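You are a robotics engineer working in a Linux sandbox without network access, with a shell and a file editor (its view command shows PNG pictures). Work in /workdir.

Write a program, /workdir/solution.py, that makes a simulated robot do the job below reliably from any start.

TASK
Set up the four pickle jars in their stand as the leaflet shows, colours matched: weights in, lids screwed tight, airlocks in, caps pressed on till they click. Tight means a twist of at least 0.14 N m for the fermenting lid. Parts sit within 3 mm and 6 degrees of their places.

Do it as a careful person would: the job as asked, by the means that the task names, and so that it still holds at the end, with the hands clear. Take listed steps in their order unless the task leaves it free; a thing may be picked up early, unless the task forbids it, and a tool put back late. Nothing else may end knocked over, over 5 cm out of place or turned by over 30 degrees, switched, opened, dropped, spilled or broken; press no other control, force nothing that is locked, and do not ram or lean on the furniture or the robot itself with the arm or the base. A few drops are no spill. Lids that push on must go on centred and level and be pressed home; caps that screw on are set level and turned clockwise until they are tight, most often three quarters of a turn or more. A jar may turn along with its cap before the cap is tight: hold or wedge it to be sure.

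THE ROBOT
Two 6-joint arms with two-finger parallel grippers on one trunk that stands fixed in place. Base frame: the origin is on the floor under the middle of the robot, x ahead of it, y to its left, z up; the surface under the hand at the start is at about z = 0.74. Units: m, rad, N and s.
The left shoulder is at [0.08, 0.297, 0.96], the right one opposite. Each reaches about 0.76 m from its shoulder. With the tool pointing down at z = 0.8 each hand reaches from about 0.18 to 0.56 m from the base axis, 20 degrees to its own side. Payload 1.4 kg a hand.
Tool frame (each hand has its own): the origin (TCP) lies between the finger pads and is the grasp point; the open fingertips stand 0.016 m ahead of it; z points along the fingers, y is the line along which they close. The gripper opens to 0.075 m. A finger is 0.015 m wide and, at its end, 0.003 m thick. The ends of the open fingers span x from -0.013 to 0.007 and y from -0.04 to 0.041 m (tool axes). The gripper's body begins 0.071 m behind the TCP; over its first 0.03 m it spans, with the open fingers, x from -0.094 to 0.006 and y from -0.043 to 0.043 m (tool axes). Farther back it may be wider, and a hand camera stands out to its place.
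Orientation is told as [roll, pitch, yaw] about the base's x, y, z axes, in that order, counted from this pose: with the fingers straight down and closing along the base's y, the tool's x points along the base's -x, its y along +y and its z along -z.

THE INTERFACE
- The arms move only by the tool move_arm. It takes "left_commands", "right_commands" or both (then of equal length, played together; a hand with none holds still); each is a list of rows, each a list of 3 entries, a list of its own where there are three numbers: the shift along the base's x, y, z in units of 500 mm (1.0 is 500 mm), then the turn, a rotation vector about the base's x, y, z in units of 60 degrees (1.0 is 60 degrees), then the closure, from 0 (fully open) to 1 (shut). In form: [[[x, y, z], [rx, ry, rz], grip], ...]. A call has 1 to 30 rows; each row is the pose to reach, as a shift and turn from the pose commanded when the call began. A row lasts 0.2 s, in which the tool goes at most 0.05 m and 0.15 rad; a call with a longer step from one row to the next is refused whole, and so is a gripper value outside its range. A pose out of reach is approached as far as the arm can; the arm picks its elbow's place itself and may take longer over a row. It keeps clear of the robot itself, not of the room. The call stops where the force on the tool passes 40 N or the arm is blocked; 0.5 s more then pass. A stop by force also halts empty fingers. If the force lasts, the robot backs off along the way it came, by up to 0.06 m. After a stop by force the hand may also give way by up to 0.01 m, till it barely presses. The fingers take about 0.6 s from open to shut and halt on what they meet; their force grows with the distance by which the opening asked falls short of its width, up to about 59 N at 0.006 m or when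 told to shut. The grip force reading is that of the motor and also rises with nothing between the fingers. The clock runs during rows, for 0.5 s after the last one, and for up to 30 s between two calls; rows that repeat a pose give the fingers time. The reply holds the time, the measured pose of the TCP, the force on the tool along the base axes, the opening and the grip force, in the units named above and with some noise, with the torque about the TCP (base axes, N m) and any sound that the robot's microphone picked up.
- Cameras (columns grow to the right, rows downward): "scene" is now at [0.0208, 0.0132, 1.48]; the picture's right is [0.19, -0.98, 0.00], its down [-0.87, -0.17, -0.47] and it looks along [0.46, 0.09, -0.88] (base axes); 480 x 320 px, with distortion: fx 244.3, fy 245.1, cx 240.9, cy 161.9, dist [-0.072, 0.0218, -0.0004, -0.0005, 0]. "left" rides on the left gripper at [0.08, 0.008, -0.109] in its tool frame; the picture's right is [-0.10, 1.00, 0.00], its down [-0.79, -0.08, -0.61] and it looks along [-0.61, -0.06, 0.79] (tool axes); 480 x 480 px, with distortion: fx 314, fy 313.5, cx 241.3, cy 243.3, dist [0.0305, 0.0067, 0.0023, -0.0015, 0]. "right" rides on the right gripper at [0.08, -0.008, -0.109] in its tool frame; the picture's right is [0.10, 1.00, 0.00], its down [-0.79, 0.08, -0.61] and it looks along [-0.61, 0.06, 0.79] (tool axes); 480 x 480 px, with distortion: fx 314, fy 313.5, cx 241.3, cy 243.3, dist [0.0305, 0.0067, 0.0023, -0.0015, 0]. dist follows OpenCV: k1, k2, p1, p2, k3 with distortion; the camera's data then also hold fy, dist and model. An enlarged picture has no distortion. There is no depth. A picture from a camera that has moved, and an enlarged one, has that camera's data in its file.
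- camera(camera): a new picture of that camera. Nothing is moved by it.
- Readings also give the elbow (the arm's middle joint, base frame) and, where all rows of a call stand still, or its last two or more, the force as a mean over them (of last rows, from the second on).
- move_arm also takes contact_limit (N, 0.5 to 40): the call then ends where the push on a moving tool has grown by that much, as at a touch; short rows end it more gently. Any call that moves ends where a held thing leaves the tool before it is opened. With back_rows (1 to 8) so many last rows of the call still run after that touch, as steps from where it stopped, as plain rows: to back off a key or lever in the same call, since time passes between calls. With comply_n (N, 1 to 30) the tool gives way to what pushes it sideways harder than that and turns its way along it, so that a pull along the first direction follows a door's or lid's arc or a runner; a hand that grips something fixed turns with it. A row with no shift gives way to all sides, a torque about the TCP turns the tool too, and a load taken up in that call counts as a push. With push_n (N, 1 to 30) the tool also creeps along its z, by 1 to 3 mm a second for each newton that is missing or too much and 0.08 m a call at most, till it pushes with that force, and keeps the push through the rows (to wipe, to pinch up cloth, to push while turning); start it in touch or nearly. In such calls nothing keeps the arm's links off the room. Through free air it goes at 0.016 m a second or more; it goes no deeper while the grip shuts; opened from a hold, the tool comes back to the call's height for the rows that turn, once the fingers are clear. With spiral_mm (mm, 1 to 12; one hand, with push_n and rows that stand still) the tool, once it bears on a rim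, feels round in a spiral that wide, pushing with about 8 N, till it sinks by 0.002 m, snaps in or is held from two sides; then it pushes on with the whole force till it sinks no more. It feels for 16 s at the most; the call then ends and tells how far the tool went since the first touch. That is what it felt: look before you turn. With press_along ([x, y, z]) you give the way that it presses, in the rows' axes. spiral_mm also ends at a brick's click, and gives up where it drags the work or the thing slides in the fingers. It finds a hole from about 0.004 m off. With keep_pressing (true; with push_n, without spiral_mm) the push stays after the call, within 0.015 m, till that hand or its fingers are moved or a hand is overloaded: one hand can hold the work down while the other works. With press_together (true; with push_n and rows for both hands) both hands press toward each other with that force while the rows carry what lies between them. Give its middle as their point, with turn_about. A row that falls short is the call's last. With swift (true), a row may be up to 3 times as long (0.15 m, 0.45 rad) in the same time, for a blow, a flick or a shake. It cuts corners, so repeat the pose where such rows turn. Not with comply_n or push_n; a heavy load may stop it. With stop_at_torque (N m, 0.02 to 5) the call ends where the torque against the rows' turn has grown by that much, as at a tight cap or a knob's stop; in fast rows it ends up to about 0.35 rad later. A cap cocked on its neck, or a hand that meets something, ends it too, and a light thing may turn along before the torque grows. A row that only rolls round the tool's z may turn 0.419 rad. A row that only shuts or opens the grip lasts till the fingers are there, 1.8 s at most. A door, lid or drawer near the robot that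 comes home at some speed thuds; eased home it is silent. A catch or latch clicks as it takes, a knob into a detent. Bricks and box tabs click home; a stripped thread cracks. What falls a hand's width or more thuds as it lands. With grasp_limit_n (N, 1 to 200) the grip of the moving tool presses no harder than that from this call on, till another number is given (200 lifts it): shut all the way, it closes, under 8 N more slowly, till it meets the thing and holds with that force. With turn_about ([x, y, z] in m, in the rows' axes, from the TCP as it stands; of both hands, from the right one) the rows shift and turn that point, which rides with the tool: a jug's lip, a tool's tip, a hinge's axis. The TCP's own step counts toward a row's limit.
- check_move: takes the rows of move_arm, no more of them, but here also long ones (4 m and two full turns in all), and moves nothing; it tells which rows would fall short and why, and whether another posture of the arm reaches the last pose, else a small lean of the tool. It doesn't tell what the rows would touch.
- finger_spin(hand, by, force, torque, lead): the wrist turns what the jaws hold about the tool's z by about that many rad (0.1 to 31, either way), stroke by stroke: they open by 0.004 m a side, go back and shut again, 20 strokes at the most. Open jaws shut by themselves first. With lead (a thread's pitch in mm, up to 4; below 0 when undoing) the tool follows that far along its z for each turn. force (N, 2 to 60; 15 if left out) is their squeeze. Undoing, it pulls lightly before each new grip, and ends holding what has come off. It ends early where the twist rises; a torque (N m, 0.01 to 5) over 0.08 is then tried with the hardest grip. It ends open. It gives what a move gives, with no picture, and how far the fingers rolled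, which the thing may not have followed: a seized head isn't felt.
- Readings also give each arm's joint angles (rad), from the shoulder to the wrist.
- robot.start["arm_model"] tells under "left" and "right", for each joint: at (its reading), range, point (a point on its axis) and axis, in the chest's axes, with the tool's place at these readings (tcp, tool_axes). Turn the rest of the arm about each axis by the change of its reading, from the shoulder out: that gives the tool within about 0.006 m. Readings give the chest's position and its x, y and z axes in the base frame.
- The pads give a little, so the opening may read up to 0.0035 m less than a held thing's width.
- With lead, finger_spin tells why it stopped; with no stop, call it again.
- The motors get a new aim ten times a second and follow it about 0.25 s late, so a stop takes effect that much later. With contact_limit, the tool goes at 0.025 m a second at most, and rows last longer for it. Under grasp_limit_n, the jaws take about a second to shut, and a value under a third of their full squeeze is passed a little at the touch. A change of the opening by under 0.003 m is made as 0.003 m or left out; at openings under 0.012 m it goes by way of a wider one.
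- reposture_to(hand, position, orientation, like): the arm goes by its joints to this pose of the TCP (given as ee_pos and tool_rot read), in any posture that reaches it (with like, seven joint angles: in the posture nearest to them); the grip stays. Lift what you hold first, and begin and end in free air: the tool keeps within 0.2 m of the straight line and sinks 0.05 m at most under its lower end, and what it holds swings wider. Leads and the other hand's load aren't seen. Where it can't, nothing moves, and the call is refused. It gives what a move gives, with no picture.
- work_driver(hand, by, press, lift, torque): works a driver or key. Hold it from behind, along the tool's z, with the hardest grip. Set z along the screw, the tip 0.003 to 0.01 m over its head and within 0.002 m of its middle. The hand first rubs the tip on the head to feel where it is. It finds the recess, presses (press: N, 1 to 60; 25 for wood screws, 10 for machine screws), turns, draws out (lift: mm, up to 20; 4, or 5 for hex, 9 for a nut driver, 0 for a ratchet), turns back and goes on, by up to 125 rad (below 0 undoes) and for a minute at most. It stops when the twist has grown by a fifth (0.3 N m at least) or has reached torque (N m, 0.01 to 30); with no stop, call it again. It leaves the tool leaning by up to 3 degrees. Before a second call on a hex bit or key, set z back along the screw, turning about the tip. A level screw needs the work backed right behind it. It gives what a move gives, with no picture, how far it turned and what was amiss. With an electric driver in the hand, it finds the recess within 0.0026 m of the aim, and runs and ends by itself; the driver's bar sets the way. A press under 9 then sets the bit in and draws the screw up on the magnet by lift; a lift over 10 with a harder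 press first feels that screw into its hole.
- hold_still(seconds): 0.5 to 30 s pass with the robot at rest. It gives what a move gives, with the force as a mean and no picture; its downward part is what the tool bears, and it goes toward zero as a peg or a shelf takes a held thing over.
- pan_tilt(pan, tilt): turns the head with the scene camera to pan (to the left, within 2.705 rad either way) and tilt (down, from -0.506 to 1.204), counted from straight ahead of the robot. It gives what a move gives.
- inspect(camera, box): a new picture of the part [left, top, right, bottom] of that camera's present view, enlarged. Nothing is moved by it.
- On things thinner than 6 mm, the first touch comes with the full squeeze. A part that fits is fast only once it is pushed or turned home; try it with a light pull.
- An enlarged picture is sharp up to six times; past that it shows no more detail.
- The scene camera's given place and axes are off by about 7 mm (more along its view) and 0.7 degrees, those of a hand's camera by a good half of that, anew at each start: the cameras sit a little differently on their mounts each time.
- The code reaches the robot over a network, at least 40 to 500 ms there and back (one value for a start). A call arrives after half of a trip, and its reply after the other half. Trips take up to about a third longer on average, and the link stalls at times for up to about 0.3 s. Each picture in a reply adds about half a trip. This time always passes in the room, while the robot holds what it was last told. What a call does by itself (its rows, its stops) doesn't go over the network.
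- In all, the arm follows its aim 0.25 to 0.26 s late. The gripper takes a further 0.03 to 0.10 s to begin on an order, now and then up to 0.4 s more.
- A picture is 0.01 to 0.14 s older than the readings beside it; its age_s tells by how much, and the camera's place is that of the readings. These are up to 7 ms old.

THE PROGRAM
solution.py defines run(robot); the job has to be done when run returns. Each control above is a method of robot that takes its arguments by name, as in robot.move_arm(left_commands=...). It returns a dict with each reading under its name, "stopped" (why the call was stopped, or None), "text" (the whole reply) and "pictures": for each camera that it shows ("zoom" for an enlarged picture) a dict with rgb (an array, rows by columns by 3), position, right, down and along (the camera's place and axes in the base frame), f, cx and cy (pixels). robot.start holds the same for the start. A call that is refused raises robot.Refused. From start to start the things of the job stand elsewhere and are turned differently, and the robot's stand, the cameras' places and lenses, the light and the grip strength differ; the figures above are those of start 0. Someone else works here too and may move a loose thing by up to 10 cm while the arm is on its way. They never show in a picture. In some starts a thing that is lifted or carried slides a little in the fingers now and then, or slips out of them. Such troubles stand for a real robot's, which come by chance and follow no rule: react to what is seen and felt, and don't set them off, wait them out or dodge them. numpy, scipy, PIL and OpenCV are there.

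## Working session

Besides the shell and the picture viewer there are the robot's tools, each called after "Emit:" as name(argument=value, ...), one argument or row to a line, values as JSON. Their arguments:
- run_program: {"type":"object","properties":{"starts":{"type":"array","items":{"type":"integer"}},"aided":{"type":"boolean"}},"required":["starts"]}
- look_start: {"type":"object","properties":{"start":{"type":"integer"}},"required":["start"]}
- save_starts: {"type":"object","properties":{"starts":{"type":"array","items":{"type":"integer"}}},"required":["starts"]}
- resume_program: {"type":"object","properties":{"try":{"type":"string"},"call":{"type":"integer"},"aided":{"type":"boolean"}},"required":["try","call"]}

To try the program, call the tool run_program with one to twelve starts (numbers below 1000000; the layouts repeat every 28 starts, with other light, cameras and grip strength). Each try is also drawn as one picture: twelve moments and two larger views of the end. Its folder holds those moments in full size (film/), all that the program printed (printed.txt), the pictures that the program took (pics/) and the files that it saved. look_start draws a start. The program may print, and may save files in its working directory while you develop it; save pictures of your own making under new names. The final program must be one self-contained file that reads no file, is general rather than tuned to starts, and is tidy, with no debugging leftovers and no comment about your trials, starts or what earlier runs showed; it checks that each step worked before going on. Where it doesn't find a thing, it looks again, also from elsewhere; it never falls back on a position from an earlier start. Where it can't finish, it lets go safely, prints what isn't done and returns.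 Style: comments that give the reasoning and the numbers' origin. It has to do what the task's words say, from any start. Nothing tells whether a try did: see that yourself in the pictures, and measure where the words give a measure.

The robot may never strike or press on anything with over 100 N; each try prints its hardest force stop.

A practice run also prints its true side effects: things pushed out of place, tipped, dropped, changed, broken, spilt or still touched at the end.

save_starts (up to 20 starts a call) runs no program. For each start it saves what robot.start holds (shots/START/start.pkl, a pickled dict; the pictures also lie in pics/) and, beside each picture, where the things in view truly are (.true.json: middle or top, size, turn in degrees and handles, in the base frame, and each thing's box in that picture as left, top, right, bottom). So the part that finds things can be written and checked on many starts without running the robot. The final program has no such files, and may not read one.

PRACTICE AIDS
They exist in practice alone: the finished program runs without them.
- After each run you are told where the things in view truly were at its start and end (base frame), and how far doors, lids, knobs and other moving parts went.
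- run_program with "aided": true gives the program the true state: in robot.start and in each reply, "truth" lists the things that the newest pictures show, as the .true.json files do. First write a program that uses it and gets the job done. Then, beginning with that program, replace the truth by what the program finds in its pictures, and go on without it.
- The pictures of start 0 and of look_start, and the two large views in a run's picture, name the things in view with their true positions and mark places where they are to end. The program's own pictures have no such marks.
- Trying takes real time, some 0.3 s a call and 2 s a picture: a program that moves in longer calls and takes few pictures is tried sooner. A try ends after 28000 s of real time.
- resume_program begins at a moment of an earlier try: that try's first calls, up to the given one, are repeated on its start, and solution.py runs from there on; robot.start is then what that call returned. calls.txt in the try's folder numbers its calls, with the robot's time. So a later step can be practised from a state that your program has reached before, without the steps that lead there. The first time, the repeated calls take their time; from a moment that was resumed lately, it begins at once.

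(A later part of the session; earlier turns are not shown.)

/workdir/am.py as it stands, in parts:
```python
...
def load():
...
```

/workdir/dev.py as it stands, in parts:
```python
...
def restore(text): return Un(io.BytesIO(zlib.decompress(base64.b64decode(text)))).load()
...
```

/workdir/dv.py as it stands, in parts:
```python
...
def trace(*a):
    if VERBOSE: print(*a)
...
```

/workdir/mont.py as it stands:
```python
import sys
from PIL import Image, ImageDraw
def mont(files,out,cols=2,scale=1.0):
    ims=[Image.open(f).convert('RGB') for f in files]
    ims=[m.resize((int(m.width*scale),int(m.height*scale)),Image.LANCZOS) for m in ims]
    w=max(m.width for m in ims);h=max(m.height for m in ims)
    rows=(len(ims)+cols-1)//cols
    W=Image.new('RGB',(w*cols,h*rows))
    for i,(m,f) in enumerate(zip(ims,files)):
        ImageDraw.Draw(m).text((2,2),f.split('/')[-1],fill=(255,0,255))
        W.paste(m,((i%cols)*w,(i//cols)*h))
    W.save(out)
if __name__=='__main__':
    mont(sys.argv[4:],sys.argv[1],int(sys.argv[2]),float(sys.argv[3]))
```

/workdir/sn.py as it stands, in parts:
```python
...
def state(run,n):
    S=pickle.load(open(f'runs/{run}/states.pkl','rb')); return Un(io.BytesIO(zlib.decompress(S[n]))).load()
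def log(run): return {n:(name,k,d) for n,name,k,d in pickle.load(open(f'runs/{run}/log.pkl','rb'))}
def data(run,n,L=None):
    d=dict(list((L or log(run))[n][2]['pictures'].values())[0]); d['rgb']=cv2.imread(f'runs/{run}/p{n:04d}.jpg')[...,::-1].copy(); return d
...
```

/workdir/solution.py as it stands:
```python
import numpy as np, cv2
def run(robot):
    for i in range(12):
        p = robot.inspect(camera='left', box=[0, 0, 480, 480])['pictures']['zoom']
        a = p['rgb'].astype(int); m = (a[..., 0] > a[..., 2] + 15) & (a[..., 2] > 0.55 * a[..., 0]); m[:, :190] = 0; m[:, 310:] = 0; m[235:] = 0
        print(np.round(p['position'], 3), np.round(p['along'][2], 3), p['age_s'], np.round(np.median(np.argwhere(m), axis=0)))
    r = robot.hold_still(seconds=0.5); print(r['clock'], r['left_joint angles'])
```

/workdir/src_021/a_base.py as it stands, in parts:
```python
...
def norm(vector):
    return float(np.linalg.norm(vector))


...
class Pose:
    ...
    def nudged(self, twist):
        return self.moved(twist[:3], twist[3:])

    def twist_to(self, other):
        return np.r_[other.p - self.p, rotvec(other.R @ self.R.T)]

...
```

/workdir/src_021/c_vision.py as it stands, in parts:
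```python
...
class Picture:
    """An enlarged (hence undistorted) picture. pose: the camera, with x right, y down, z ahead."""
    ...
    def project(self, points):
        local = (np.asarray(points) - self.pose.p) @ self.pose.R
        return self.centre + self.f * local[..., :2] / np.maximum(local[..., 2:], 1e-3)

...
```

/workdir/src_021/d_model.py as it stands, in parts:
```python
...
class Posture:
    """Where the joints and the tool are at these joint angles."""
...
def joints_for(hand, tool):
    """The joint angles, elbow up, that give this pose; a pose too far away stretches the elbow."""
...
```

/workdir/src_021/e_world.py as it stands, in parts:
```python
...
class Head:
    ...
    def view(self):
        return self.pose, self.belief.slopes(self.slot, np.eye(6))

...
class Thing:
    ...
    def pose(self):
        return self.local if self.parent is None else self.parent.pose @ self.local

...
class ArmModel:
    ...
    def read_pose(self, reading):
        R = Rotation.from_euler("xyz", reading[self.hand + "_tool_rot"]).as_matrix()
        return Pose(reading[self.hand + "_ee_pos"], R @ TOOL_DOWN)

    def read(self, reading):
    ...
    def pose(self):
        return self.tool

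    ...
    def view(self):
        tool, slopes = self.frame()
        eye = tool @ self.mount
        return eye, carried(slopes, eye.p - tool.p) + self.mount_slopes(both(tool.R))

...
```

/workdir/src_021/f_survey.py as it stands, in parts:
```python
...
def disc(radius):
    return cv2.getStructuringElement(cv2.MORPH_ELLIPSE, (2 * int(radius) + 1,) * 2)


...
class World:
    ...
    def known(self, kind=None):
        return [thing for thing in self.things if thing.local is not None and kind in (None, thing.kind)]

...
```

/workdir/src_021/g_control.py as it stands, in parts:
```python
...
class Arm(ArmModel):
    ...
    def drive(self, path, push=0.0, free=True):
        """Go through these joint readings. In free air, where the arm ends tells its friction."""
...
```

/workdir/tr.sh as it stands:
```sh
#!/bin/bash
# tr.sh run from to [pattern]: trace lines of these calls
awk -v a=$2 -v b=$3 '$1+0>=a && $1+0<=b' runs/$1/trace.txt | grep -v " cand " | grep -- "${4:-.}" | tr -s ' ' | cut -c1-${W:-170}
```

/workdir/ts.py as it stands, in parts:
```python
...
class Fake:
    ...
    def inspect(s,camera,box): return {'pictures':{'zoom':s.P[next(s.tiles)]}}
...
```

```bash
cd /workdir; cat > /tmp/a.py <<'E'
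from sn import *
import glob
for run in sorted(glob.glob('runs/02[01]_*')):
    run=run[5:]; L=log(run); R={r[0]+1:r for r in pickle.load(open(f'runs/{run}/records.pkl','rb')) if r[1]=='from'}
    T=open(f'runs/{run}/trace.txt').read().split('\n'); out=[]
    for n,r in R.items():
        m=n
        if n not in L or 'left_joint angles' not in L[n][2]: continue
        q=L[n][2][r[2]+'_joint angles']
        if min(r[5][-1][2],q[3])<0.62 and len(r[4])<30 and not L[n][2]['stopped']:
            sc=[l.split('[')[0].split()[-1] for l in T if l.startswith(f'{n+1} ') and l.split()[1]==r[2]][:1]
            out.append(f"{n}:{len(r[4])}r {r[3][2]:.2f}>{r[5][-1][2]:.2f}={q[3]:.2f} s{(r[5][-1][1]-q[1])*1e3:.0f} {''.join(sc)}")
    if out: print(run,' | '.join(out[:22]))
E
SRC=src_021 python3 - < /tmp/a.py | cut -c1-800
```

```text
020_start0 90:8r 0.83>0.55=0.56 s3 0.73 | 122:23r 1.62>0.55=0.51 s-40 0.73 | 125:2r 0.51>0.57=0.56 s-18  | 564:6r 0.76>0.52=0.56 s16 0.82
020_start21 121:3r 0.42>0.54=0.53 s-39 0.56 | 124:1r 0.52>0.49=0.50 s-2  | 130:8r 0.67>0.28=0.28 s-5 0.63 | 208:4r 0.81>0.28=0.29 s29 0.92 | 211:1r 0.30>0.28=0.24 s15  | 212:1r 0.24>0.28=0.23 s-33  | 213:1r 0.28>0.28=0.26 s9  | 214:1r 0.29>0.28=0.25 s-19  | 215:1r 0.28>0.28=0.29 s27  | 216:1r 0.29>0.28=0.24 s-19  | 217:9r 0.24>0.28=0.36 s122  | 218:1r 0.36>0.36=0.32 s-15  | 219:2r 0.32>0.28=0.30 s23 0.92 | 222:1r 0.28>0.28=0.27 s36  | 223:1r 0.31>0.28=0.28 s25  | 224:1r 0.31>0.28=0.24 s5  | 225:1r 0.27>0.28=0.26 s36  | 226:1r 0.31>0.28=0.25 s15  | 227:1r 0.24>0.28=0.31 s74  | 228:9r 0.31>0.28=0.36 s131  | 229:1r 0.36>0.36=0.42 s33  | 230:3r 0.42>0.28=0.37 s77 0.92
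020_start23 252:24r 0.89>0.48=0.48 s16 0.89 | 388:1r 0.63>0.63=0.62 s-16  | 475:1r 0.59>0.58=0.56 s-16  | 545:3r 0.42>0.28=0.30 s24 0.96 | 548:1r 0.29>0.28=0.28 s20  | 549:1r 0.24>0.29=0.26 s-12  | 550:1r 0.26>0.28=0.27 s-25  | 551:1r 0.27>0.28=0.29 s-7  | 552:1r 0.33>0.33=0.33 s-29  | 553:1r 0.33>0.35=0.31 s-36  | 559:6r 0.70>0.30=0.40 s62 0.84 | 568:2r 0.64>0.58=0.62 s27  | 659:29r 2.01>0.57=0.61 s29 0.94 | 678:6r 0.86>0.51=0.53 s17 0.66
020_start4 125:1r 0.64>0.62=0.60 s-6  | 340:3r 0.67>0.28=0.28 s0 0.16 | 343:1r 0.27>0.28=0.32 s20  | 344:1r 0.33>0.30=0.36 s21  | 345:1r 0.36>0.33=0.44 s59  | 346:1r 0.44>0.46=0.45 s2  | 347:1r 0.45>0.45=0.48 s32  | 348:1r 0.47>0.52=0.49 s-22  | 476:14r 0.86>0.57=0.57 s-27 0.84 | 479:2r 0.57>0.56=0.57 s-7  | 541:19r 2.49>0.58=0.57 s4 0.96 | 558:6r 0.83>0.62=0.67 s26 0.87 | 567:1r 0.66>0.63=0.59 s-14  | 633:17r 0.90>0.57=0.63 s35 0.5 | 648:6r 0.72>0.50=0.52 s13 0.83 | 731:11r 0.92>0.58=0.56 s4 0.65 | 799:23r 2.54>0.28=0.42 s78 0.7 | 805:1r 0.63>0.61=0.63 s23  | 816:5r 0.75>0.48=0.55 s42 0.89 | 838:18r 0.98>0.50=0.48 s15 1.0
020_start8 43:1r 0.66>0.61=0.65 s34  | 47:1r 0.63>0.63=0.60 s2  | 49:4r 0.61>0.56=0.54 s-34 0.89 | 150:2r 0.66>0.61=0.65 s30  | 263:24r 2.59>0.58=0.59 s17 0.88 | 334:23r 0.94>0.59=0.55 s-35 0.91 | 337:1r 0.55>0.59=0.55 s-36  | 405:17r 2.13>0.59=0.61 s22 0.96 | 422:6r 0.85>0.62=0.62 s14 0.84 | 431:2r 0.62>0.61=0.59 s-17 
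020_start9 122:22r 0.91>0.61=0.66 s13 0.83 | 254:29r 2.62>0.53=0.54 s2 0.66 | 549:2r 0.65>0.62=0.65 s29  | 578:1r 0.58>0.60=0.61 s-14  | 639:14r 2.06>0.58=0.63 s25 0.7 | 642:2r 0.63>0.28=0.34 s79 0.07 | 756:4r 0.73>0.64=0.58 s-22 0.61
021_start114 128:27r 1.52>0.49=0.45 s-16 0.45 | 131:2r 0.44>0.38=0.43 s31  | 138:4r 0.68>0.53=0.56 s4 0.68 | 452:21r 1.09>0.61=0.58 s-36 0.84 | 455:2r 0.58>0.60=0.61 s-16  | 541:16r 1.06>0.58=0.59 s-8 0.86 | 544:1r 0.60>0.57=0.58 s10  | 749:25r 1.86>0.58=0.61 s23 0.89 | 765:9r 0.87>0.53=0.59 s37 0.52 | 1278:4r 0.31>0.28=0.34 s11  | 1342:4r 0.35>0.28=0.35 s25  | 1405:2r 0.29>0.28=0.35 s23 
021_start116 189:5r 0.78>0.59=0.62 s5 0.45 | 378:19r 0.91>0.54=0.53 s-28 0.73 | 381:2r 0.53>0.52=0.53 s-6  | 420:6r 0.83>0.60=0.60 s7 0.85 | 523:17r 0.87>0.47=0.48 s17 0.39 | 526:3r 0.49>0.61=0.61 s-13 0.5 | 529:1r 0.61>0.61=0.61 s24  | 532:1r 0.62>0.62=0.62 s-1  | 533:1r 0.61>0.61=0.58 s-4  | 534:1r 0.58>0.58=0.58 s11  | 540:8r 0.66>0.39=0.41 s15 0.82 | 692:3r 0.46>0.45=0.42 s-17  | 705:2r 0.49>0.43=0.42 s2 0.79 | 707:4r 0.41>0.28=0.29 s25  | 708:4r 0.27>0.28=0.30 s34 0.73 | 710:1r 0.30>0.30=0.31 s14  | 711:1r 0.33>0.33=0.33 s-3  | 712:1r 0.32>0.32=0.33 s-13  | 713:1r 0.29>0.28=0.31 s44  | 714:1r 0.32>0.32=0.31 s-25  | 715:1r 0.31>0.31=0.31 s-12  | 717:6r 0.40>0.47=0.46 s-23 
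021_start119 231:8r 0.85>0.62=0.63 s8 0.65
021_start120 148:2r 0.63>0.58=0.58 s9  | 204:5r 0.79>0.61=0.65 s22 0.58 | 285:1r 0.37>0.41=0.41 s-17  | 286:3r 0.41>0.39=0.39 s7 0.87 | 289:4r 0.39>0.37=0.39 s-7 0.65 | 445:22r 0.94>0.59=0.61 s-5 0.86 | 448:1r 0.61>0.58=0.59 s13  | 538:2r 0.62>0.60=0.61 s-1  | 576:7r 0.85>0.61=0.60 s0 0.81 | 613:2r 0.61>0.59=0.58 s-5  | 767:20r 1.17>0.49=0.51 s9 0.84 | 784:9r 0.81>0.46=0.48 s21 0.72
021_start121 117:20r 1.01>0.49=0.55 s8 0.38 | 140:2r 0.69>0.59=0.61 s18 
021_start123 310:25r 0.90>0.42=0.43 s36 0.01
021_start126 177:10r 0.75>0.39=0.39 s10 0.63 | 305:13r 0.91>0.47=0.47 s12 0.86 | 316:23r 0.70>0.43=0.46 s23 0.6 | 319:3r 0.44>0.49=0.49 s10 0.7 | 322:1r 0.49>0.49=0.51 s-8  | 323:1r 0.50>0.50=0.53 s20  | 324:1r 0.53>0.53=0.55 s-16  | 325:1r 0.55>0.55=0.55 s-25  | 326:1r 0.55>0.55=0.57 s-10  | 327:10r 0.57>0.60=0.61 s21  | 328:1r 0.61>0.61=0.61 s-3  | 329:1r 0.61>0.61=0.61 s-6  | 330:1r 0.61>0.61=0.61 s-3  | 331:1r 0.61>0.61=0.60 s-2  | 332:1r 0.60>0.60=0.61 s-3  | 333:1r 0.61>0.61=0.62 s-0  | 334:1r 0.62>0.62=0.62 s-1  | 336:5r 0.62>0.46=0.49 s29 0.57 | 441:17r 0.84>0.60=0.58 s-26 0.86 | 444:1r 0.58>0.57=0.56 s-13  | 483:9r 0.76>0.44=0.48 s28 0.84 | 514:13r 0.85>0.64=0.62 s-24 0.73
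021_start127 240:16r 1.08>0.49=0.53 s20 0.82 | 368:7r 0.83>0.59=0.61 s13 0.89
021_start132 45:9r 0.70>0.55=0.50 s-37  | 71:6r 0.93>0.48=0.49 s-11 0.05 | 76:2r 0.68>0.59=0.56 s-7  | 77:4r 0.56>0.61=0.63 s25 0.49 | 81:4r 0.66>0.65=0.61 s-36 0.82 | 233:3r 0.57>0.62=0.60 s-15 0.9 | 236:1r 0.60>0.59=0.60 s-6  | 237:1r 0.61>0.60=0.63 s-19  | 238:1r 0.63>0.61=0.62 s-40  | 239:1r 0.62>0.61=0.62 s-19  | 240:1r 0.62>0.61=0.63 s-20  | 241:1r 0.62>0.61=0.64 s-17  | 242:6r 0.64>0.61=0.61 s5  | 243:2r 0.61>0.61=0.63 s24  | 244:2r 0.62>0.61=0.59 s-31  | 245:2r 0.59>0.61=0.60 s-52 0.91 | 248:1r 0.61>0.60=0.58 s-29  | 249:1r 0.58>0.57=0.56 s-19  | 250:1r 0.56>0.55=0.55 s-22  | 251:1r 0.55>0.54=0.54 s-24  | 252:1r 0.53>0.52=0.50 s-27  | 253:1r 0.50>0.49=0.48 s-17 
021_start134 319:23r 1.10>0.58=0.60 s1 0.88 | 322:2r 0.60>0.57=0.60 s29  | 478:7r 0.82>0.58=0.59 s5 0.92
021_start135 454:25r 1.23>0.62=0.59 s-31 0.75 | 457:1r 0.59>0.63=0.61 s-21  | 537:2r 0.60>0.59=0.60 s16  | 622:1r 0.57>0.58=0.59 s-15 
021_start139 634:17r 0.94>0.59=0.56 s-25 0.66 | 637:1r 0.56>0.58=0.58 s-13  | 778:24r 0.99>0.59=0.61 s22 0.75 | 1091:4r 0.33>0.28=0.31 s38 0.88 | 1094:1r 0.33>0.33=0.32 s-12  | 1095:1r 0.33>0.33=0.32 s-25  | 1096:1r 0.31>0.31=0.33 s12  | 1097:1r 0.32>0.35=0.38 s-11  | 1098:1r 0.38>0.38=0.34 s-28  | 1099:1r 0.31>0.31=0.36 s26  | 1100:7r 0.34>0.41=0.43 s22  | 1101:1r 0.44>0.44=0.47 s-2  | 1102:1r 0.47>0.47=0.48 s15  | 1103:1r 0.48>0.48=0.50 s-9  | 1104:1r 0.50>0.50=0.52 s22  | 1105:1r 0.53>0.53=0.54 s1  | 1107:8r 0.53>0.28=0.34 s38 0.3 | 1277:27r 1.50>0.42=0.35 s-19 1.0
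```

```bash
cd /workdir; cat mk.py; cat exp.py | head -20; cat ed.py
```

```text
"""mk.py final | mk.py exp.py [run call]  (exp.py defines main(robot); with run+call, STATE holds the snapshot)"""
import sys,glob,re,pickle,base64
s=''.join(open(f).read() for f in sorted(glob.glob('/workdir/src/*.py')))
if sys.argv[1]=='final':
    s=re.sub(r'^ *(trace|snapshot|check|record)\(.*\n','',s,flags=re.M)
else:
    s=s.replace('\ndef run(robot):','\ndef run_job(robot):')+open('dev.py').read()+open(sys.argv[1]).read(); n=0
    if len(sys.argv)>2:
        n=int(sys.argv[3]); s+='\nSTATE=%r\n'%base64.b64encode(pickle.load(open(f'runs/{sys.argv[2]}/states.pkl','rb'))[n]).decode()
    s+=f'\ndef run(robot): harness(robot,main,{n})\n'
compile(s,'solution.py','exec'); open('/workdir/solution.py','w').write(s)
"""ed.py: replace a whole def/class-method by name. usage: from ed import *; sub(file, old, new); redef(file, new_source)"""
import re
def sub(f,a,b,n=1):
    f='/workdir/src/'+f; s=open(f).read()
    assert s.count(a)>=1,('missing',a[:60]); assert n!=1 or s.count(a)==1,('ambiguous',a[:60])
    open(f,'w').write(s.replace(a,b))
def redef(f,src,after=None):
    """replace each def in src (same indentation) or insert it after def `after`"""
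    p='/workdir/src/'+f; s=open(p).read()
    src=src.strip('\n'); ind=re.match(r' *',src).group()
    for part in re.split(r'\n+(?=%s(?:def|class) )'%ind,src):
        name=re.match(r' *(?:def|class) (\w+)',part).group(1)
        def span(n):
            ms=list(re.finditer(r'^%s(?:def|class) %s\b.*\n(?:(?:%s +.*)?\n)*'%(ind,n,ind),s,re.M))
            assert len(ms)<=1,('ambiguous',n)
            return (ms[0].start(),ms[0].start()+len(ms[0].group().rstrip('\n'))) if ms else None
        m=span(name)
        if m: s=s[:m[0]]+part+s[m[1]:]
        else:
            m=span(after); assert m,('no place for',name); s=s[:m[1]]+('\n\n' if ind else '\n\n\n')+part+s[m[1]:]
        after=name
    open(p,'w').write(s)
def undef(f,name,ind='    '):
    p='/workdir/src/'+f; s=open(p).read()
    s,n=re.subn(r'^%s(?:def|class) %s\b.*\n(?:(?:%s +.*)?\n)*'%(ind,name,ind),'',s,flags=re.M); assert n==1
    open(p,'w').write(s)cat: exp.py: No such file or directory
```

```bash
cd /workdir; cat > exp.py <<'E'
def main(robot):
    j = restore(STATE); a = j.world.arms['left']
    A = Posture('left', np.array([-0.135,1.046,1.039,0.134,1.335,-0.152])).tool; B = Posture('left', np.array([-0.133,1.374,0.425,0.419,1.336,-0.151])).tool
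    line = [joints_for('left', A.nudged(A.twist_to(B) * s)) for s in np.linspace(0, 1, 400)]
    def pick(step):
        out = [line[0]]
        for q in line:
            if out[-1][2] - q[2] >= step(q[2]): out.append(q)
        return out + [line[-1]]
    def sample(tag):
        o = []
        for i in range(5):
            p = robot.inspect(camera='left', box=[0, 0, 480, 480])['pictures']['zoom']
            im = p['rgb'].astype(int); m = (im[..., 0] > im[..., 2] + 15) & (im[..., 2] > 0.55 * im[..., 0]); m[:, :190] = 0; m[:, 310:] = 0; m[235:] = 0
            pic = Picture(p); e = pic.project(np.array([0.76, 0.354, 0.751]))[1]
            o.append('%.0f/%.0f' % (np.median(np.argwhere(m)[:, 0]), e))
        j.world.read(robot.hold_still(seconds=0.5)); print(tag, ' '.join(o), np.round(a.q[1:4], 3))
    j.world.read(robot.hold_still(seconds=3))
    for tag, step in (('.14', lambda e: 0.14), ('.07', lambda e: 0.07), ('.035', lambda e: 0.035), ('prop', lambda e: 0.18 * (e - 0.24))):
        a.drive(pick(lambda e: 0.06)[::-1]); sample('back')
        path = pick(step); a.drive(path); print(len(path), np.round(a.q[1:4], 3), a.force); sample(tag)
E
python3 mk.py exp.py 021_start123 312
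```

```text
(no output)
```

Emit:
resume_program(
  try="021_start123",
  call=310,
)

```text
start 123: the program ran to its end; ended at 549 s after 57 calls; force stops 0; side effects: none; picture: runs/024_start123/film.png
truly, at the start (base frame, m): pickle stand middle [0.516, -0.031, 0.753], turned -88.0 degrees; fermenting cabbage jar middle [0.635, -0.068, 0.787], turned 38.0 degrees; pickling weight middle [0.356, -0.031, 0.751], turned -141.0 degrees; airlock middle [0.706, 0.454, 0.777], turned -86.0 degrees; fermenting radish jar middle [0.342, 0.45, 0.787], turned 56.0 degrees; pickling weight middle [0.512, 0.398, 0.751], turned 105.0 degrees; airlock middle [0.583, 0.483, 0.777], turned 5.0 degrees; fermenting carrot jar middle [0.336, -0.24, 0.787], turned -118.0 degrees; pickling weight middle [0.334, 0.301, 0.751], turned 57.0 degrees; airlock middle [0.426, 0.396, 0.777], turned -120.0 degrees; fermenting beetroot jar middle [0.63, 0.152, 0.787], turned -142.0 degrees; pickling weight middle [0.76, 0.354, 0.751], turned 57.0 degrees; airlock middle [0.403, 0.039, 0.777], turned -16.0 degrees; fermenting lid middle [0.366, 0.118, 0.753], turned -146.0 degrees; airlock cap middle [0.485, -0.341, 0.746], turned 145.0 degrees; fermenting lid middle [0.582, -0.425, 0.753], turned -126.0 degrees
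truly, at the end (base frame, m): pickle stand middle [0.528, -0.036, 0.753], turned -91.0 degrees; fermenting cabbage jar middle [0.536, 0.099, 0.798], turned 63.0 degrees; pickling weight middle [0.529, -0.171, 0.832], turned -170.0 degrees; airlock middle [0.706, 0.454, 0.777], turned -86.0 degrees; fermenting radish jar middle [0.534, 0.008, 0.798], turned -11.0 degrees; pickling weight middle [0.534, 0.099, 0.832], turned 68.0 degrees; fermenting carrot jar middle [0.533, -0.081, 0.798], turned -78.0 degrees; pickling weight middle [0.533, 0.008, 0.832], turned -20.0 degrees; fermenting beetroot jar middle [0.53, -0.171, 0.798], turned 168.0 degrees; pickling weight middle [0.76, 0.354, 0.751], turned 57.0 degrees; airlock middle [0.403, 0.039, 0.777], turned -16.0 degrees; fermenting lid middle [0.366, 0.118, 0.753], turned -146.0 degrees; airlock cap middle [0.485, -0.341, 0.746], turned 145.0 degrees; fermenting lid middle [0.582, -0.425, 0.753], turned -126.0 degrees; airlock cap middle [0.476, -0.459, 0.746], turned -37.0 degrees; fermenting lid middle [0.467, 0.275, 0.753], turned 88.0 degrees
back 175/55 189/55 197/64 195/64 196/64 [1.042 1.041 0.133]
6 [1.346 0.474 0.378] [-8.1 -0.8  2.1]
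.14 197/47 183/52 153/53 140/53 187/43 [1.35  0.474 0.386]
back 174/58 186/58 196/67 196/67 197/67 [1.044 1.037 0.141]
10 [1.361 0.436 0.399] [-7.  -0.9  1. ]
.07 209/59 187/59 165/59 153/97 158/108 [1.374 0.479 0.416]
back 178/57 178/57 185/57 197/67 197/71 [1.039 1.049 0.134]
19 [1.365 0.453 0.407] [-7.6 -0.5  0.2]
.035 187/47 119/46 187/47 188/47 110/47 [1.361 0.454 0.401]
back 172/49 178/49 190/48 191/48 191/48 [1.032 1.043 0.127]
10 [1.364 0.457 0.406] [-6.9 -0.2  1.4]
prop 178/59 154/59 128/59 132/55 130/56 [1.37  0.441 0.414]
```

```bash
cd /workdir; ls runs/024_start123 | head -50 | tr '\n' ' '; cd runs/024_start123; python3 ../../mont.py /tmp/m.png 5 0.4 p0315.jpg p0316.jpg p0317.jpg p0318.jpg p0319.jpg  p0322.jpg p0323.jpg p0324.jpg p0325.jpg p0326.jpg
```

```text
calls.txt film film.png log.pkl p0315.jpg p0316.jpg p0317.jpg p0318.jpg p0319.jpg p0322.jpg p0323.jpg p0324.jpg p0325.jpg p0326.jpg p0329.jpg p0330.jpg p0331.jpg p0332.jpg p0333.jpg p0336.jpg p0337.jpg p0338.jpg p0339.jpg p0340.jpg p0343.jpg p0344.jpg p0345.jpg p0346.jpg p0347.jpg p0350.jpg p0351.jpg p0352.jpg p0353.jpg p0354.jpg p0357.jpg p0358.jpg p0359.jpg p0360.jpg p0361.jpg p0364.jpg p0365.jpg p0366.jpg p0367.jpg p0368.jpg pics printed.txt records.pkl solution.py states.pkl trace.txt 
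```

View /tmp/m.png

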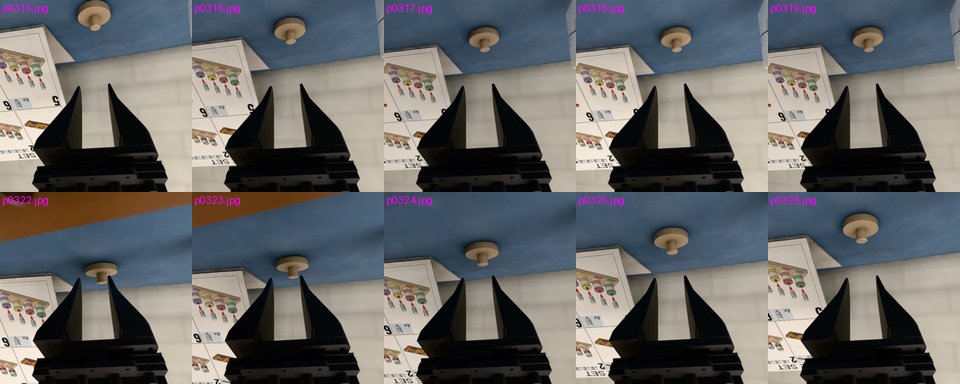

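```bash
cd /workdir; cat > /tmp/a.py <<'E'
from sn import *
run='024_start123'; L=log(run); j=state('021_start123',312); W=j.world; a=W.arms['left']; t=max(W.known('weight'),key=lambda t:t.pose.p[0])
out=[]
for n in sorted(L):
    nm,k,d=L[n]
    if nm=='move_arm': print(' '.join(out)); out=[f"{n} {len(k['left_commands'])}r t={d['clock']} q={d['left_joint angles'][3]}"]; W.read(d)
    if nm=='inspect':
        p=Picture(data(run,n,L)); tool=p.told@Picture(L[0][2]['pictures']['left']|{'rgb':np.zeros((4,4,3))}).told.inv()@a.read_pose(L[0][2]) if 'left' in L[0][2]['pictures'] else None
        im=p.rgb.astype(int); m=(im[...,0]>im[...,2]+12)&(im[...,2]>0.55*im[...,0]); m[:,:200]=0; m[:,300:]=0; m[225:]=0
        c,lab,st,ce=cv2.connectedComponentsWithStats(cv2.morphologyEx(m.astype(np.uint8),cv2.MORPH_OPEN,disc(3)))
        i=min(range(1,c),key=lambda i:abs(st[i,2]-75)+abs(st[i,3]-50))
        p.pose=a.view()[0]; out.append('%d(%d,%.3f)'%(ce[i,1],p.project(t.middle)[1],p.told.p[2]))
print(' '.join(out))
E
SRC=src_021 python3 - < /tmp/a.py | cut -c1-200
```

```text
Traceback (most recent call last):
  File "<stdin>", line 8, in <module>
KeyError: 0
```

```bash
cd /workdir; sed -i 's/; tool=p.told.*$//' /tmp/a.py; SRC=src_021 python3 - < /tmp/a.py | cut -c1-200
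```

```text
314 13r t=502.3 q=1.031 35(96,0.848) 74(96,0.848) 95(96,0.846) 95(96,0.846) 96(96,0.846)
321 7r t=507.4 q=0.476 196(80,0.834) 184(80,0.833) 151(80,0.833) 118(80,0.833) 86(80,0.835)
328 13r t=513.8 q=1.028 28(98,0.848) 69(98,0.848) 98(98,0.846) 98(98,0.846) 98(98,0.846)
335 11r t=519.7 q=0.429 204(73,0.832) 188(73,0.832) 159(73,0.832) 147(73,0.823) 147(73,0.820)
342 13r t=526.0 q=1.026 9(97,0.848) 26(97,0.848) 66(97,0.848) 98(97,0.846) 102(97,0.845)
349 20r t=533.7 q=0.468 92(103,0.835) 90(103,0.835) 90(103,0.834) 90(103,0.834) 90(103,0.834)
356 13r t=540.0 q=1.045 26(100,0.850) 47(100,0.851) 79(100,0.851) 79(100,0.851) 79(100,0.851)
363 11r t=546.0 q=0.45 179(105,0.832) 149(105,0.832) 114(105,0.832) 99(105,0.833) 99(105,0.833)
```

```bash
cd /workdir; cat > /tmp/a.py <<'E'
from sn import *
import glob,re
rows=[]
for run in sorted(glob.glob('runs/02[01]_*')):
    run=run[5:]; L=log(run); R={r[0]+1:r for r in pickle.load(open(f'runs/{run}/records.pkl','rb')) if r[1]=='from'}
    T={}
    for l in open(f'runs/{run}/trace.txt'):
        m=re.match(r'(\d+) +(left|right) (.*?) (\d+) ([\d.]+) ([\d.]+) \[(.*)\]',l)
        if m: T.setdefault(int(m[1]),[]).append((m[2],m[3],int(m[4]),float(m[6]),np.array(m[7].split(),float)))
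    for n,r in R.items():
        if n+1 not in T or T[n+1][0][0]!=r[2] or n<40 or len(r[4])>29: continue
        e=np.r_[r[3][2],r[4][:,2]]; lag=0
        for d in np.diff(e): lag=lag+d; lag-=np.clip(lag,-.032,.032)
        lag-=np.clip(lag,-.11,.11)
        F=[f for f in T[n+1] if f[2]>50]
        if F: rows.append((e[-1],abs(lag),max(f[3] for f in F),max(norm(f[4][:3]) for f in F[:3]),run,n,r[2]))
A=np.array([r[:4] for r in rows])
for lo,hi in((0,.5),(.5,.65),(.65,.8),(.8,1),(1,1.3),(1.3,3)):
    s=f'{lo}-{hi}:'
    for a,b in((0,1e-6),(1e-6,.15),(.15,9)):
        m=(A[:,0]>=lo)&(A[:,0]<hi)&(A[:,1]>=a)&(A[:,1]<b)
        if m.sum(): s+=f' | n={m.sum()} sc={np.median(A[m,2]):.2f} bad={np.mean(A[m,2]<.5):.2f} off={np.median(A[m,3]):.1f}/{np.percentile(A[m,3],90):.1f}'
    print(s)
print([(r[4],r[5],r[6][0],round(r[0],2),round(r[1],2),r[2]) for r in rows if r[2]<.4][:25])
E
SRC=src_021 python3 - < /tmp/a.py | sed 's/np.float64//g' | cut -c1-900
```

```text
0-0.5: | n=21 sc=0.92 bad=0.00 off=2.2/7.3 | n=4 sc=0.91 bad=0.00 off=2.9/4.0 | n=13 sc=0.80 bad=0.15 off=2.3/8.3
0.5-0.65: | n=61 sc=0.90 bad=0.03 off=2.6/5.0 | n=9 sc=0.92 bad=0.11 off=2.1/5.7 | n=25 sc=0.89 bad=0.00 off=2.9/4.8
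0.65-0.8: | n=205 sc=0.90 bad=0.00 off=2.2/3.7 | n=33 sc=0.90 bad=0.00 off=2.1/3.3 | n=22 sc=0.88 bad=0.00 off=1.9/3.6
0.8-1: | n=458 sc=0.91 bad=0.00 off=2.0/3.5 | n=57 sc=0.88 bad=0.00 off=2.1/3.6 | n=62 sc=0.90 bad=0.00 off=1.8/3.6
1-1.3: | n=511 sc=0.90 bad=0.00 off=1.9/3.4 | n=38 sc=0.92 bad=0.03 off=2.0/3.4 | n=44 sc=0.92 bad=0.00 off=1.7/2.5
1.3-3: | n=1016 sc=0.92 bad=0.01 off=1.6/3.0 | n=46 sc=0.97 bad=0.00 off=1.7/2.9 | n=115 sc=0.96 bad=0.01 off=1.8/3.1
[('020_start0', 359, 'r', (2.15), (0.0), 0.31), ('021_start123', 310, 'l', (0.43), (0.34), 0.01), ('021_start126', 182, 'l', (2.72), (0.54), 0.33), ('021_start126', 210, 'l', (0.65), (0.0), 0.36), ('021_start127', 784, 'l', (1.39), (0.0), 0.0), ('021_start132', 71, 'r', (0.49), (0.17), 0.08), ('021_start132', 313, 'l', (0.6), (0.0), 0.37), ('021_start135', 813, 'l', (2.0), (0.0), 0.35), ('021_start139', 1080, 'l', (1.23), (0.0), 0.39)]
```

```bash
cd /workdir; for r in 114 116 120 121 126 127 132 134 135 139; do echo == $r; grep -h "REP down cap\|REP sunk cap\|REP seated cap\|MISHAP.*cap" runs/021_start$r/trace.txt | tr -s ' ' | sed 's/REP //; s/ cap//; s/MISHAP the/M/' | cut -c1-48 | head -19 | tr '\n' ';'; echo; done
```

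```text
== 114
823 down [-0.6 -0.9 2.9];825 sunk [-0.9 -0.1 0.6];830 seated [ 0.8 -0.5 0.7] 0.8;847 seated [ 0.2 -0.2 0.8] 1.3;872 down [0.2 0.5 7.1];875 sunk [-0.7 -1.1 0.3];880 seated [ 0.5 -0.1 0.7] 1.1;897 seated [0.6 0.2 0.1] 1.0;919 down [ 2.7 -2.5 2.3];921 sunk [ 1.1 -2.2 0.9];926 seated [ 0.6 -0.6 2.3] 1.4;942 seated [ 1. -0.4 0.3] 0.5;964 down [ 4.2 3.6 11.7];965 sunk [ 4.5 3. 11.6];974 down [ 3.5 3. 11.7];976 sunk [ 2.7 3.5 10.3];987 down [ 4.9 1.6 11.4];989 sunk [3.9 1.5 9.8];1000 down [ 3.1 4.2 11.6];
== 116
767 down [ 0.4 -0. 2.1];769 sunk [-0.5 -0.5 0.2];774 seated [0.7 0.1 0.7] 0.9;789 seated [ 0.4 -0.1 0. ] 0.9;813 down [0.7 0.4 2.9];815 sunk [0.1 0. 0.9];820 seated [0.4 0. 1.8] 0.5;839 seated [ 0.5 -0.2 0.5] 0.7;866 down [ 2.2 2.4 11. ];868 sunk [-0.1 0.5 8.1];879 down [ 2.7 1.2 10.4];881 sunk [0.2 1.1 6.4];892 down [ 4.2 3. 12.1];894 sunk [2.6 4.8 9.8];905 down [ 1.5 4. 10.6];908 sunk [-1.7 1.3 3.6];913 M is not where it should be;945 down [2.2 2. 6.8];948 sunk [-1. -1.4 -0.5];
== 120
806 down [0.2 0.1 1.1];808 sunk [-1.5 -0.8 -0.4];813 seated [ 1.5 -0.2 0.2] 0.8;829 seated [ 0.8 -0.1 -0.6] 0.9;853 down [0.6 0.9 2. ];855 sunk [-0.2 -1.5 -0.8];860 seated [1. 0.2 0.7] 0.3;875 seated [0.7 0.1 0.1] 0.2;893 down [1.3 2.1 3.2];895 sunk [0.1 0. 0.2];900 seated [0.8 0.5 1.7] 0.7;918 seated [ 0.5 -0.2 0.7] 0.6;944 down [ 2.9 3.1 10.6];946 sunk [0.8 0.2 6.3];953 down [1.6 3.9 9.7];955 sunk [0.4 1.9 8.2];964 down [ 3.4 2.5 10.3];966 sunk [1.1 0.3 4.6];971 M is not where it should be;
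== 121
872 down [-0.4 -0. 1.8];874 sunk [-0.8 0.2 -0.3];879 seated [ 1. -0.2 0.5] 1.5;895 seated [ 0.6 -0.1 -0.5] 1.2;917 down [0.4 0.6 1.6];919 sunk [-1.2 0.2 -1.8];924 seated [0.9 0.1 0.2] 1.3;939 seated [ 0.6 0. -0.7] 1.1;963 down [0.2 1. 2.8];965 sunk [-1.7 -0.6 0.6];970 seated [ 0.3 -0.6 1.3] 0.5;986 seated [ 0.8 -0.4 -0.2] 0.4;1010 down [0.2 0.9 2.9];1012 sunk [-0.5 -1. 0.3];1017 seated [0.5 0.1 1.5] 0.0;1037 seated [ 1.3 -0.4 0.2] 0.3;
== 126
80 seated None 0.1;833 down [0.2 0.1 1.3];835 sunk [ 0.7 -1. -1.2];840 seated [0.4 0. 2. ] 1.4;856 seated [ 1.2 0. -0.7] 0.9;880 down [-0.1 1.1 2. ];882 sunk [ 0.2 -0.5 -0.1];887 seated [1.1 0.2 0.6] 0.7;903 seated [ 0.9 -0.1 -0.5] 0.7;927 down [1. 0.5 1.7];929 sunk [ 1.1 -0.8 -0.3];934 seated [0.9 0.2 1.3] 0.2;949 seated [0.8 0.1 0.3] 0.1;976 down [ 1.3 -1.6 2.3];977 sunk [ 0.7 -1. 1.5];982 seated [ 1.3 -0.2 2.1] 0.5;998 seated [ 0.8 -0.4 0.6] 0.6;
== 127
755 down [ 0.2 -0.6 2.3];757 sunk [-0.1 -0.7 -0. ];762 seated [ 1.2 -0.1 0.4] 1.1;778 seated [ 0.9 -0.1 -0.6] 0.9;787 M is not where it should be;818 down [0.8 0.6 1.2];819 sunk [ 0.6 -0.6 0.4];824 seated [0.7 0.1 1. ] 0.4;840 seated [ 0.8 0.2 -0.1] 0.5;861 down [ 2.9 -1.5 8. ];862 sunk [ 1.9 -1.4 7. ];870 down [-0.7 0.3 2.5];872 sunk [-0.5 1.5 -0.2];877 seated [ 1. -0.2 0.5] 0.4;891 seated [ 0.2 0.1 -0. ] 0.4;916 down [1.4 0.5 2.3];918 sunk [ 0.8 -0.1 0.9];923 seated [0.7 0.6 1.9] 0.6;942 seated [0.5 0. 0.5] 0.4;
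== 132
1013 down [ 0. -1. 2.7];1015 sunk [-0.1 -0.4 0.4];1020 seated [ 0.8 -0.2 1.4] 0.6;1036 seated [ 0.8 -0.1 0.2] 0.4;1060 down [ 0. -0.7 1.8];1062 sunk [-0.8 -1.5 0.5];1067 seated [ 0.3 -0.1 1.1] 1.1;1083 seated [ 0.9 -0.2 -0.3] 0.8;1102 down [ 0. -0.8 4.7];1104 sunk [-1.4 -3.4 1. ];1109 seated [ 0.2 -0.2 1.5] 0.9;1154 down [-0.1 0.3 3.6];1156 sunk [-0.4 -1.1 1.6];1161 seated [ 0.9 -0. 1. ] 1.6;
== 134
748 down [-1. -0.7 2.3];750 sunk [-1.3 -0.6 0.8];755 seated [ 1.1 -0.3 0.2] 0.9;769 seated [ 0.8 -0. -0.8] 0.7;793 down [1.3 0.6 7.5];795 sunk [-2.3 -3.3 1.4];800 seated [0.7 0. 0.8] 0.7;816 seated [ 0.2 -0.1 -0.1] 0.4;839 down [0.3 0.2 4. ];841 sunk [-1. -1.6 1.4];846 seated [ 0.5 -0.2 1.7] 0.3;863 seated [ 0.5 -0.2 0.4] 0.7;889 down [0.9 0.9 8.7];891 sunk [-1.8 -3.9 1.7];896 seated [ 0.4 -0.3 2.3] 1.4;912 seated [ 0.3 -0.2 1. ] 0.5;
== 135
884 down [0.5 0.5 0.8];885 sunk [ 0.1 -1.3 0.2];890 seated [ 1.2 -0.1 0.6] 1.1;907 seated [ 0.9 -0.1 -0.3] 0.8;933 down [0.1 0.8 1.9];934 sunk [ 0.3 -0.3 1. ];939 seated [0.9 0.2 1.7] 0.1;960 seated [ 0.7 -0.4 0.5] 0.5;987 down [-0.1 1.1 2.2];989 sunk [ 1.2 -0.5 1. ];994 seated [0.5 0.4 2.2] 0.3;1012 seated [0.5 0.2 0.5] 0.6;1111 down [0.2 1. 1.2];1112 sunk [ 0.4 -0.8 0.5];1117 seated [0.9 0.4 1.4] 0.1;1134 seated [ 0.7 -0. 0.1] 0.6;
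== 139
944 down [ 1. -0.2 1.9];946 sunk [-0.1 -0.8 0.5];951 seated [ 0.9 -0.3 0.8] 0.8;968 seated [ 0.5 -0.4 -0.4] 0.9;992 down [0.9 0.2 2.2];994 sunk [ 0.7 -1.8 0.3];999 seated [ 0.2 -0.4 1.3] 1.4;1014 seated [ 0.3 -0.3 0.1] 1.1;1038 down [0.7 0.5 3.6];1040 sunk [ 0.1 -2.4 2. ];1045 seated [0.3 0.1 2.1] 0.2;1064 seated [ 0.4 -0.1 0.9] 0.4;1301 down [0.3 0.4 1.9];1303 sunk [-0.6 -0.8 0.3];1308 seated [ 0.7 -0.1 0.6] 0.9;1329 seated [ 0.5 -0.1 -0.6] 0.1;
```

```bash
cd /workdir; W=175 ./tr.sh 021_start120 919 971 "PLAN\|TRUTH\|settled\| cap \|airlock" | awk '!/airlock [0-9]/ || !seen[$1]++' | head -48
```

```text
923 right cap 48 0.26 1.0 [-1.2 -0. -0.8 0.2 0. 0. ]
924 scene cap 68 1.0 0.98 [ 0.1 0. -0. -0.5 0.5 -0. ]
924 TRUTH 
926 right cap 164 1.0 0.6 [-0.7 0.5 -1.9 0.5 -0.2 0. ]
926 TRUTH 
929 right cap 157 1.0 0.63 [ 0.5 0.4 -2.5 -1.6 1.6 -0. ]
929 TRUTH 
931 settled [ 0.2 0.6 -1. -0.2 0.4 0.5]
934 right cap 106 0.58 0.61 [ 1.9 -0.7 -1.5 -2.8 2.9 0. ]
934 TRUTH 
936 right airlock 307 0.91 0.72 [-1.5 1.2 0.5 0.4 0. 0.1]
936 right cap 68 0.47 0.59 [-1.9 -6.8 1.4 -1.1 -2.4 0. ]
936 right cap 67 0.41 0.69 [-0.4 0.6 -0.1 0.4 -0.7 0. ]
937 scene airlock 206 0.84 0.65 [ 0. -0.3 -0.1 -0.4 0.1 -0. ]
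937 scene cap 0 0.0 0.0 [0. 0. 0. 0. 0. 0.]
937 TRUTH stand [-13.4 -4.1 0.9] z 0.753 tilt 0/0.2; airlock [-11.4 -3.5 -0.1] z 0.884 tilt 0/0.2
939 right airlock 283 1.0 0.67 [ 0.5 -0.2 1.1 0.2 0.1 -0. ]
939 right cap 67 0.46 0.58 [-0.7 -5. 0.9 -0.8 -2.2 0. ]
939 right cap 66 0.43 0.77 [ 0.4 -0.2 0.2 0.5 -0.4 0. ]
940 scene airlock 209 0.66 0.64 [ 0. -0.6 -0.1 -0.6 0.2 -0. ]
940 scene cap 0 0.0 0.0 [0. 0. 0. 0. 0. 0.]
940 TRUTH stand [-13.4 -4.1 0.9] z 0.753 tilt 0/0.2; airlock [-11.4 -3.6 -0.1] z 0.884 tilt 0/0.2
943 settled [-0.3 -0.1 1.4 0.5 -0.3 -0.1]
943 TRUTH 
944 REP down cap [ 2.9 3.1 10.6]
946 REP sunk cap [0.8 0.2 6.3]
949 right airlock 294 1.0 0.68 [ 0.4 -0.7 -0.5 0.2 0.1 -0. ]
949 right cap 66 0.46 0.65 [-6. -6.7 2.1 -0. 1. -0. ]
950 scene airlock 234 0.73 0.65 [ 0.1 -0.3 -0.1 -0.8 -0.1 -0. ]
950 scene cap 0 0.0 0.0 [0. 0. 0. 0. 0. 0.]
950 TRUTH stand [-13.4 -4.1 0.9] z 0.753 tilt 0/0.2; airlock [-11.4 -4.6 -0.1] z 0.884 tilt 0/0.2
952 settled [ 0.2 0.4 1.6 -0.3 0.2 -0.9]
952 TRUTH 
953 REP down cap [1.6 3.9 9.7]
955 REP sunk cap [0.4 1.9 8.2]
958 right airlock 282 1.0 0.69 [ 0.5 -0. 1.4 0.3 -0. -0. ]
958 right cap 88 0.48 0.59 [-0.7 -0.2 0. -3.4 2.9 -0. ]
959 scene airlock 268 0.81 0.66 [ 0.3 -0.2 0.1 -0.4 0.1 -0. ]
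959 scene cap 0 0.0 0.0 [0. 0. 0. 0. 0. 0.]
959 TRUTH stand [-13.4 -4.1 0.9] z 0.753 tilt 0/0.2; airlock [-11.4 -4.6 -0.1] z 0.884 tilt 0/0.2
963 settled [-0. -0.2 0.5 2.4 -2. -0.2]
963 TRUTH 
964 REP down cap [ 3.4 2.5 10.3]
966 REP sunk cap [1.1 0.3 4.6]
970 right cap 162 1.0 0.15 [ 1.3 -0.7 -0.7 -0.6 -1.1 -0. ]
970 right airlock 160 0.6 0.77 [ 1.2 -0.5 1.4 0.6 0.1 -0.1]
971 scene cap 104 0.52 0.25 [-0.9 2.6 -0.2 -1. -0.6 -0. ]
971 TRUTH 
```

```bash
cd /workdir; SRC=src_021 python3 view.py 021_start120:938,939,948,949 021_start114:957,958 | tail -3
```

```text
no 021_start120 938
no 021_start120 948
no 021_start120 949
```

```bash
cd /workdir; SRC=src_021 python3 view.py 021_start120:934,936,939 021_start114:956,959 021_start116:858 | tail -3;  W=130 ./tr.sh 021_start114 943 966 "PLAN\|right cap\|left cap\|REP"; W=130 ./tr.sh 021_start116 840 868 "PLAN\|right cap\|left cap\|REP"
```

```text
no 021_start114 956
no 021_start114 959
no 021_start116 858
946 right cap 85 0.47 1.0 [ 0. 1.3 -0.6 0.4 -0.4 0. ]
949 right cap 162 1.0 0.73 [ 0.4 0.6 -1.3 0.4 -0.1 0. ]
952 right cap 158 1.0 0.82 [ 0.7 -0.1 -2. -1.7 1.6 -0. ]
955 right cap 91 0.58 0.58 [-1.1 0.3 -1.1 -2.7 0.6 0. ]
957 right cap 65 0.45 0.46 [-9. -7.4 2.3 0.6 -0.2 -0. ]
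957 right cap 95 0.58 0.72 [ 0.7 -0.7 1. 0.2 -1. 0.5]
960 right cap 62 0.42 0.59 [-9.9 -5.1 1. -0.7 1.5 -0. ]
960 right cap 70 0.44 0.6 [-0.3 -0.6 0.3 -0.3 -1.1 -0. ]
964 REP down cap [ 4.2 3.6 11.7]
965 REP sunk cap [ 4.5 3. 11.6]
846 right cap 164 1.0 0.85 [-0.4 0.2 -0.1 -0. -0.8 -0. ]
849 right cap 161 1.0 0.7 [ 0.6 -0.3 0.1 -0.8 -1.5 0. ]
852 right cap 78 0.49 0.45 [ 0.8 -0.5 0.2 -0.9 -1.9 0. ]
855 right cap 82 0.56 0.51 [-0.1 -1.4 0.4 -0.8 -1.1 0. ]
855 right cap 108 0.67 0.8 [ 0.2 0.9 0. 0.7 -0.5 0. ]
858 right cap 74 0.47 0.55 [-3.2 -4.4 0.7 -2.1 1.8 -0. ]
858 right cap 91 0.56 0.78 [ 0.4 0.6 0.1 -0. -0.4 0. ]
866 REP down cap [ 2.2 2.4 11. ]
868 REP sunk cap [-0.1 0.5 8.1]
```

View /tmp/m.png

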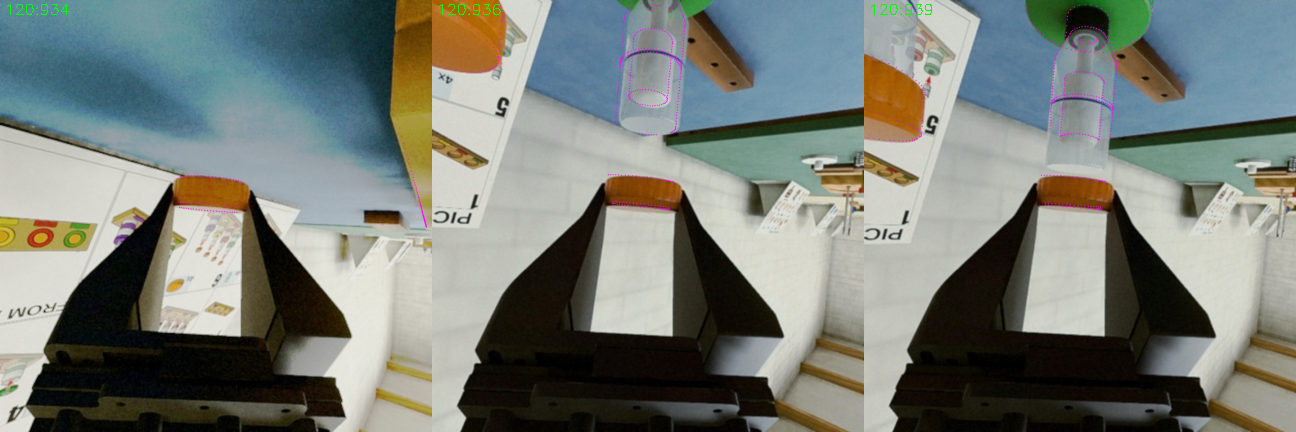

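```bash
cd /workdir; W=215 ./tr.sh 021_start132 1110 1200 "PLAN\|REP click\|STOP" | sed 's/(the readings.*measured one//' | head -30; W=150 ./tr.sh 021_start119 878 930 "PLAN\|REP\|STOP\|MISH"; grep -h "REP click" runs/021_*/trace.txt | grep snap | awk '{print $4}' | sort | uniq -c | tr '\n' ' '; grep -h "PLAN click" runs/021_*/trace.txt | awk '{print $5}' | sort | uniq -c | tr '\n' ' '
```

```text
1119 REP click 10.0 [-1.5 1. 1. ] [-2.9 -2.4 9. ] 
1120 REP click 14.0 [-2.3 -1.2 -0.3] [-1.4 -0.6 11.3] 
1121 STOP stopped in row 5 (right hand): the arm was blocked (hand on something outside); the commanded pose is now the measured one 0.0 [1.6 0.6 0. ]
1130 PLAN cap [ 0.5811 -0.2498 0.74 ] red right 45 True 1.68 True
1161 PLAN click left 40
1180 REP click 10.0 [-0.6 3.3 -0.8] [-2.6 0.4 9.5] 
1181 REP click 14.0 [-3. 2.2 -2. ] [ 1.9 -1. 13.2] 
1182 STOP stopped in row 6 (left hand): the arm was blocked (hand on something outside); the commanded pose is now the measured one 0.0 [ 0.8 -0.7 0.3]
1192 PLAN click left 50
887 REP click 10.0 [-1.7 4.6 -0.2] [-1.9 -0.1 11.3] 
888 REP click 14.0 [-2.7 9.8 0.1] [ 1.7 -1.4 14.3] 
889 REP click 18.0 [-4. 12.3 -1.5] [-1.7 0.4 19.1] 
890 REP click 22.0 [-3.9 15. -1.7] [ 0.1 -1.5 20.7] 
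891 REP click 26.0 [-4.4 14.5 -4.5] [-1.8 -0.9 27.7] 
892 REP click 29.0 [-4.6 17.1 -4.3] [ 0.2 -1.6 27.1] 
896 REP seated cap [0.5 0.2 1.2] 0.4
896 MISHAP the cap has not clicked
903 PLAN click left 25
914 REP click 10.0 [0.4 2.4 0.3] [-1.9 0.2 11.5] 
915 REP click 14.0 [-2.3 2.3 -0.1] [-2.2 0.5 11.6] 
916 REP click 18.0 [-2.3 3.5 -1.9] [ 0.4 -1.1 19.3] 
917 REP click 22.0 [-5. 3.5 -3.7] [ 0.9 -0.6 19.9] 
918 REP click 26.0 [-4.5 5.4 -9.1] [-1.3 -1.5 26. ] 
919 REP click 29.0 [-5.1 5. -9.5] [ 1.2 -1.1 28. ] 
923 REP seated cap [ 1. -0. 1.2] 0.7
923 MISHAP the cap has not clicked
930 PLAN click left 35
      2 10.0      16 14.0      12 18.0       6 22.0      13 15       6 20      23 25      11 30      23 35       9 40      13 45       4 50      16 55 
```

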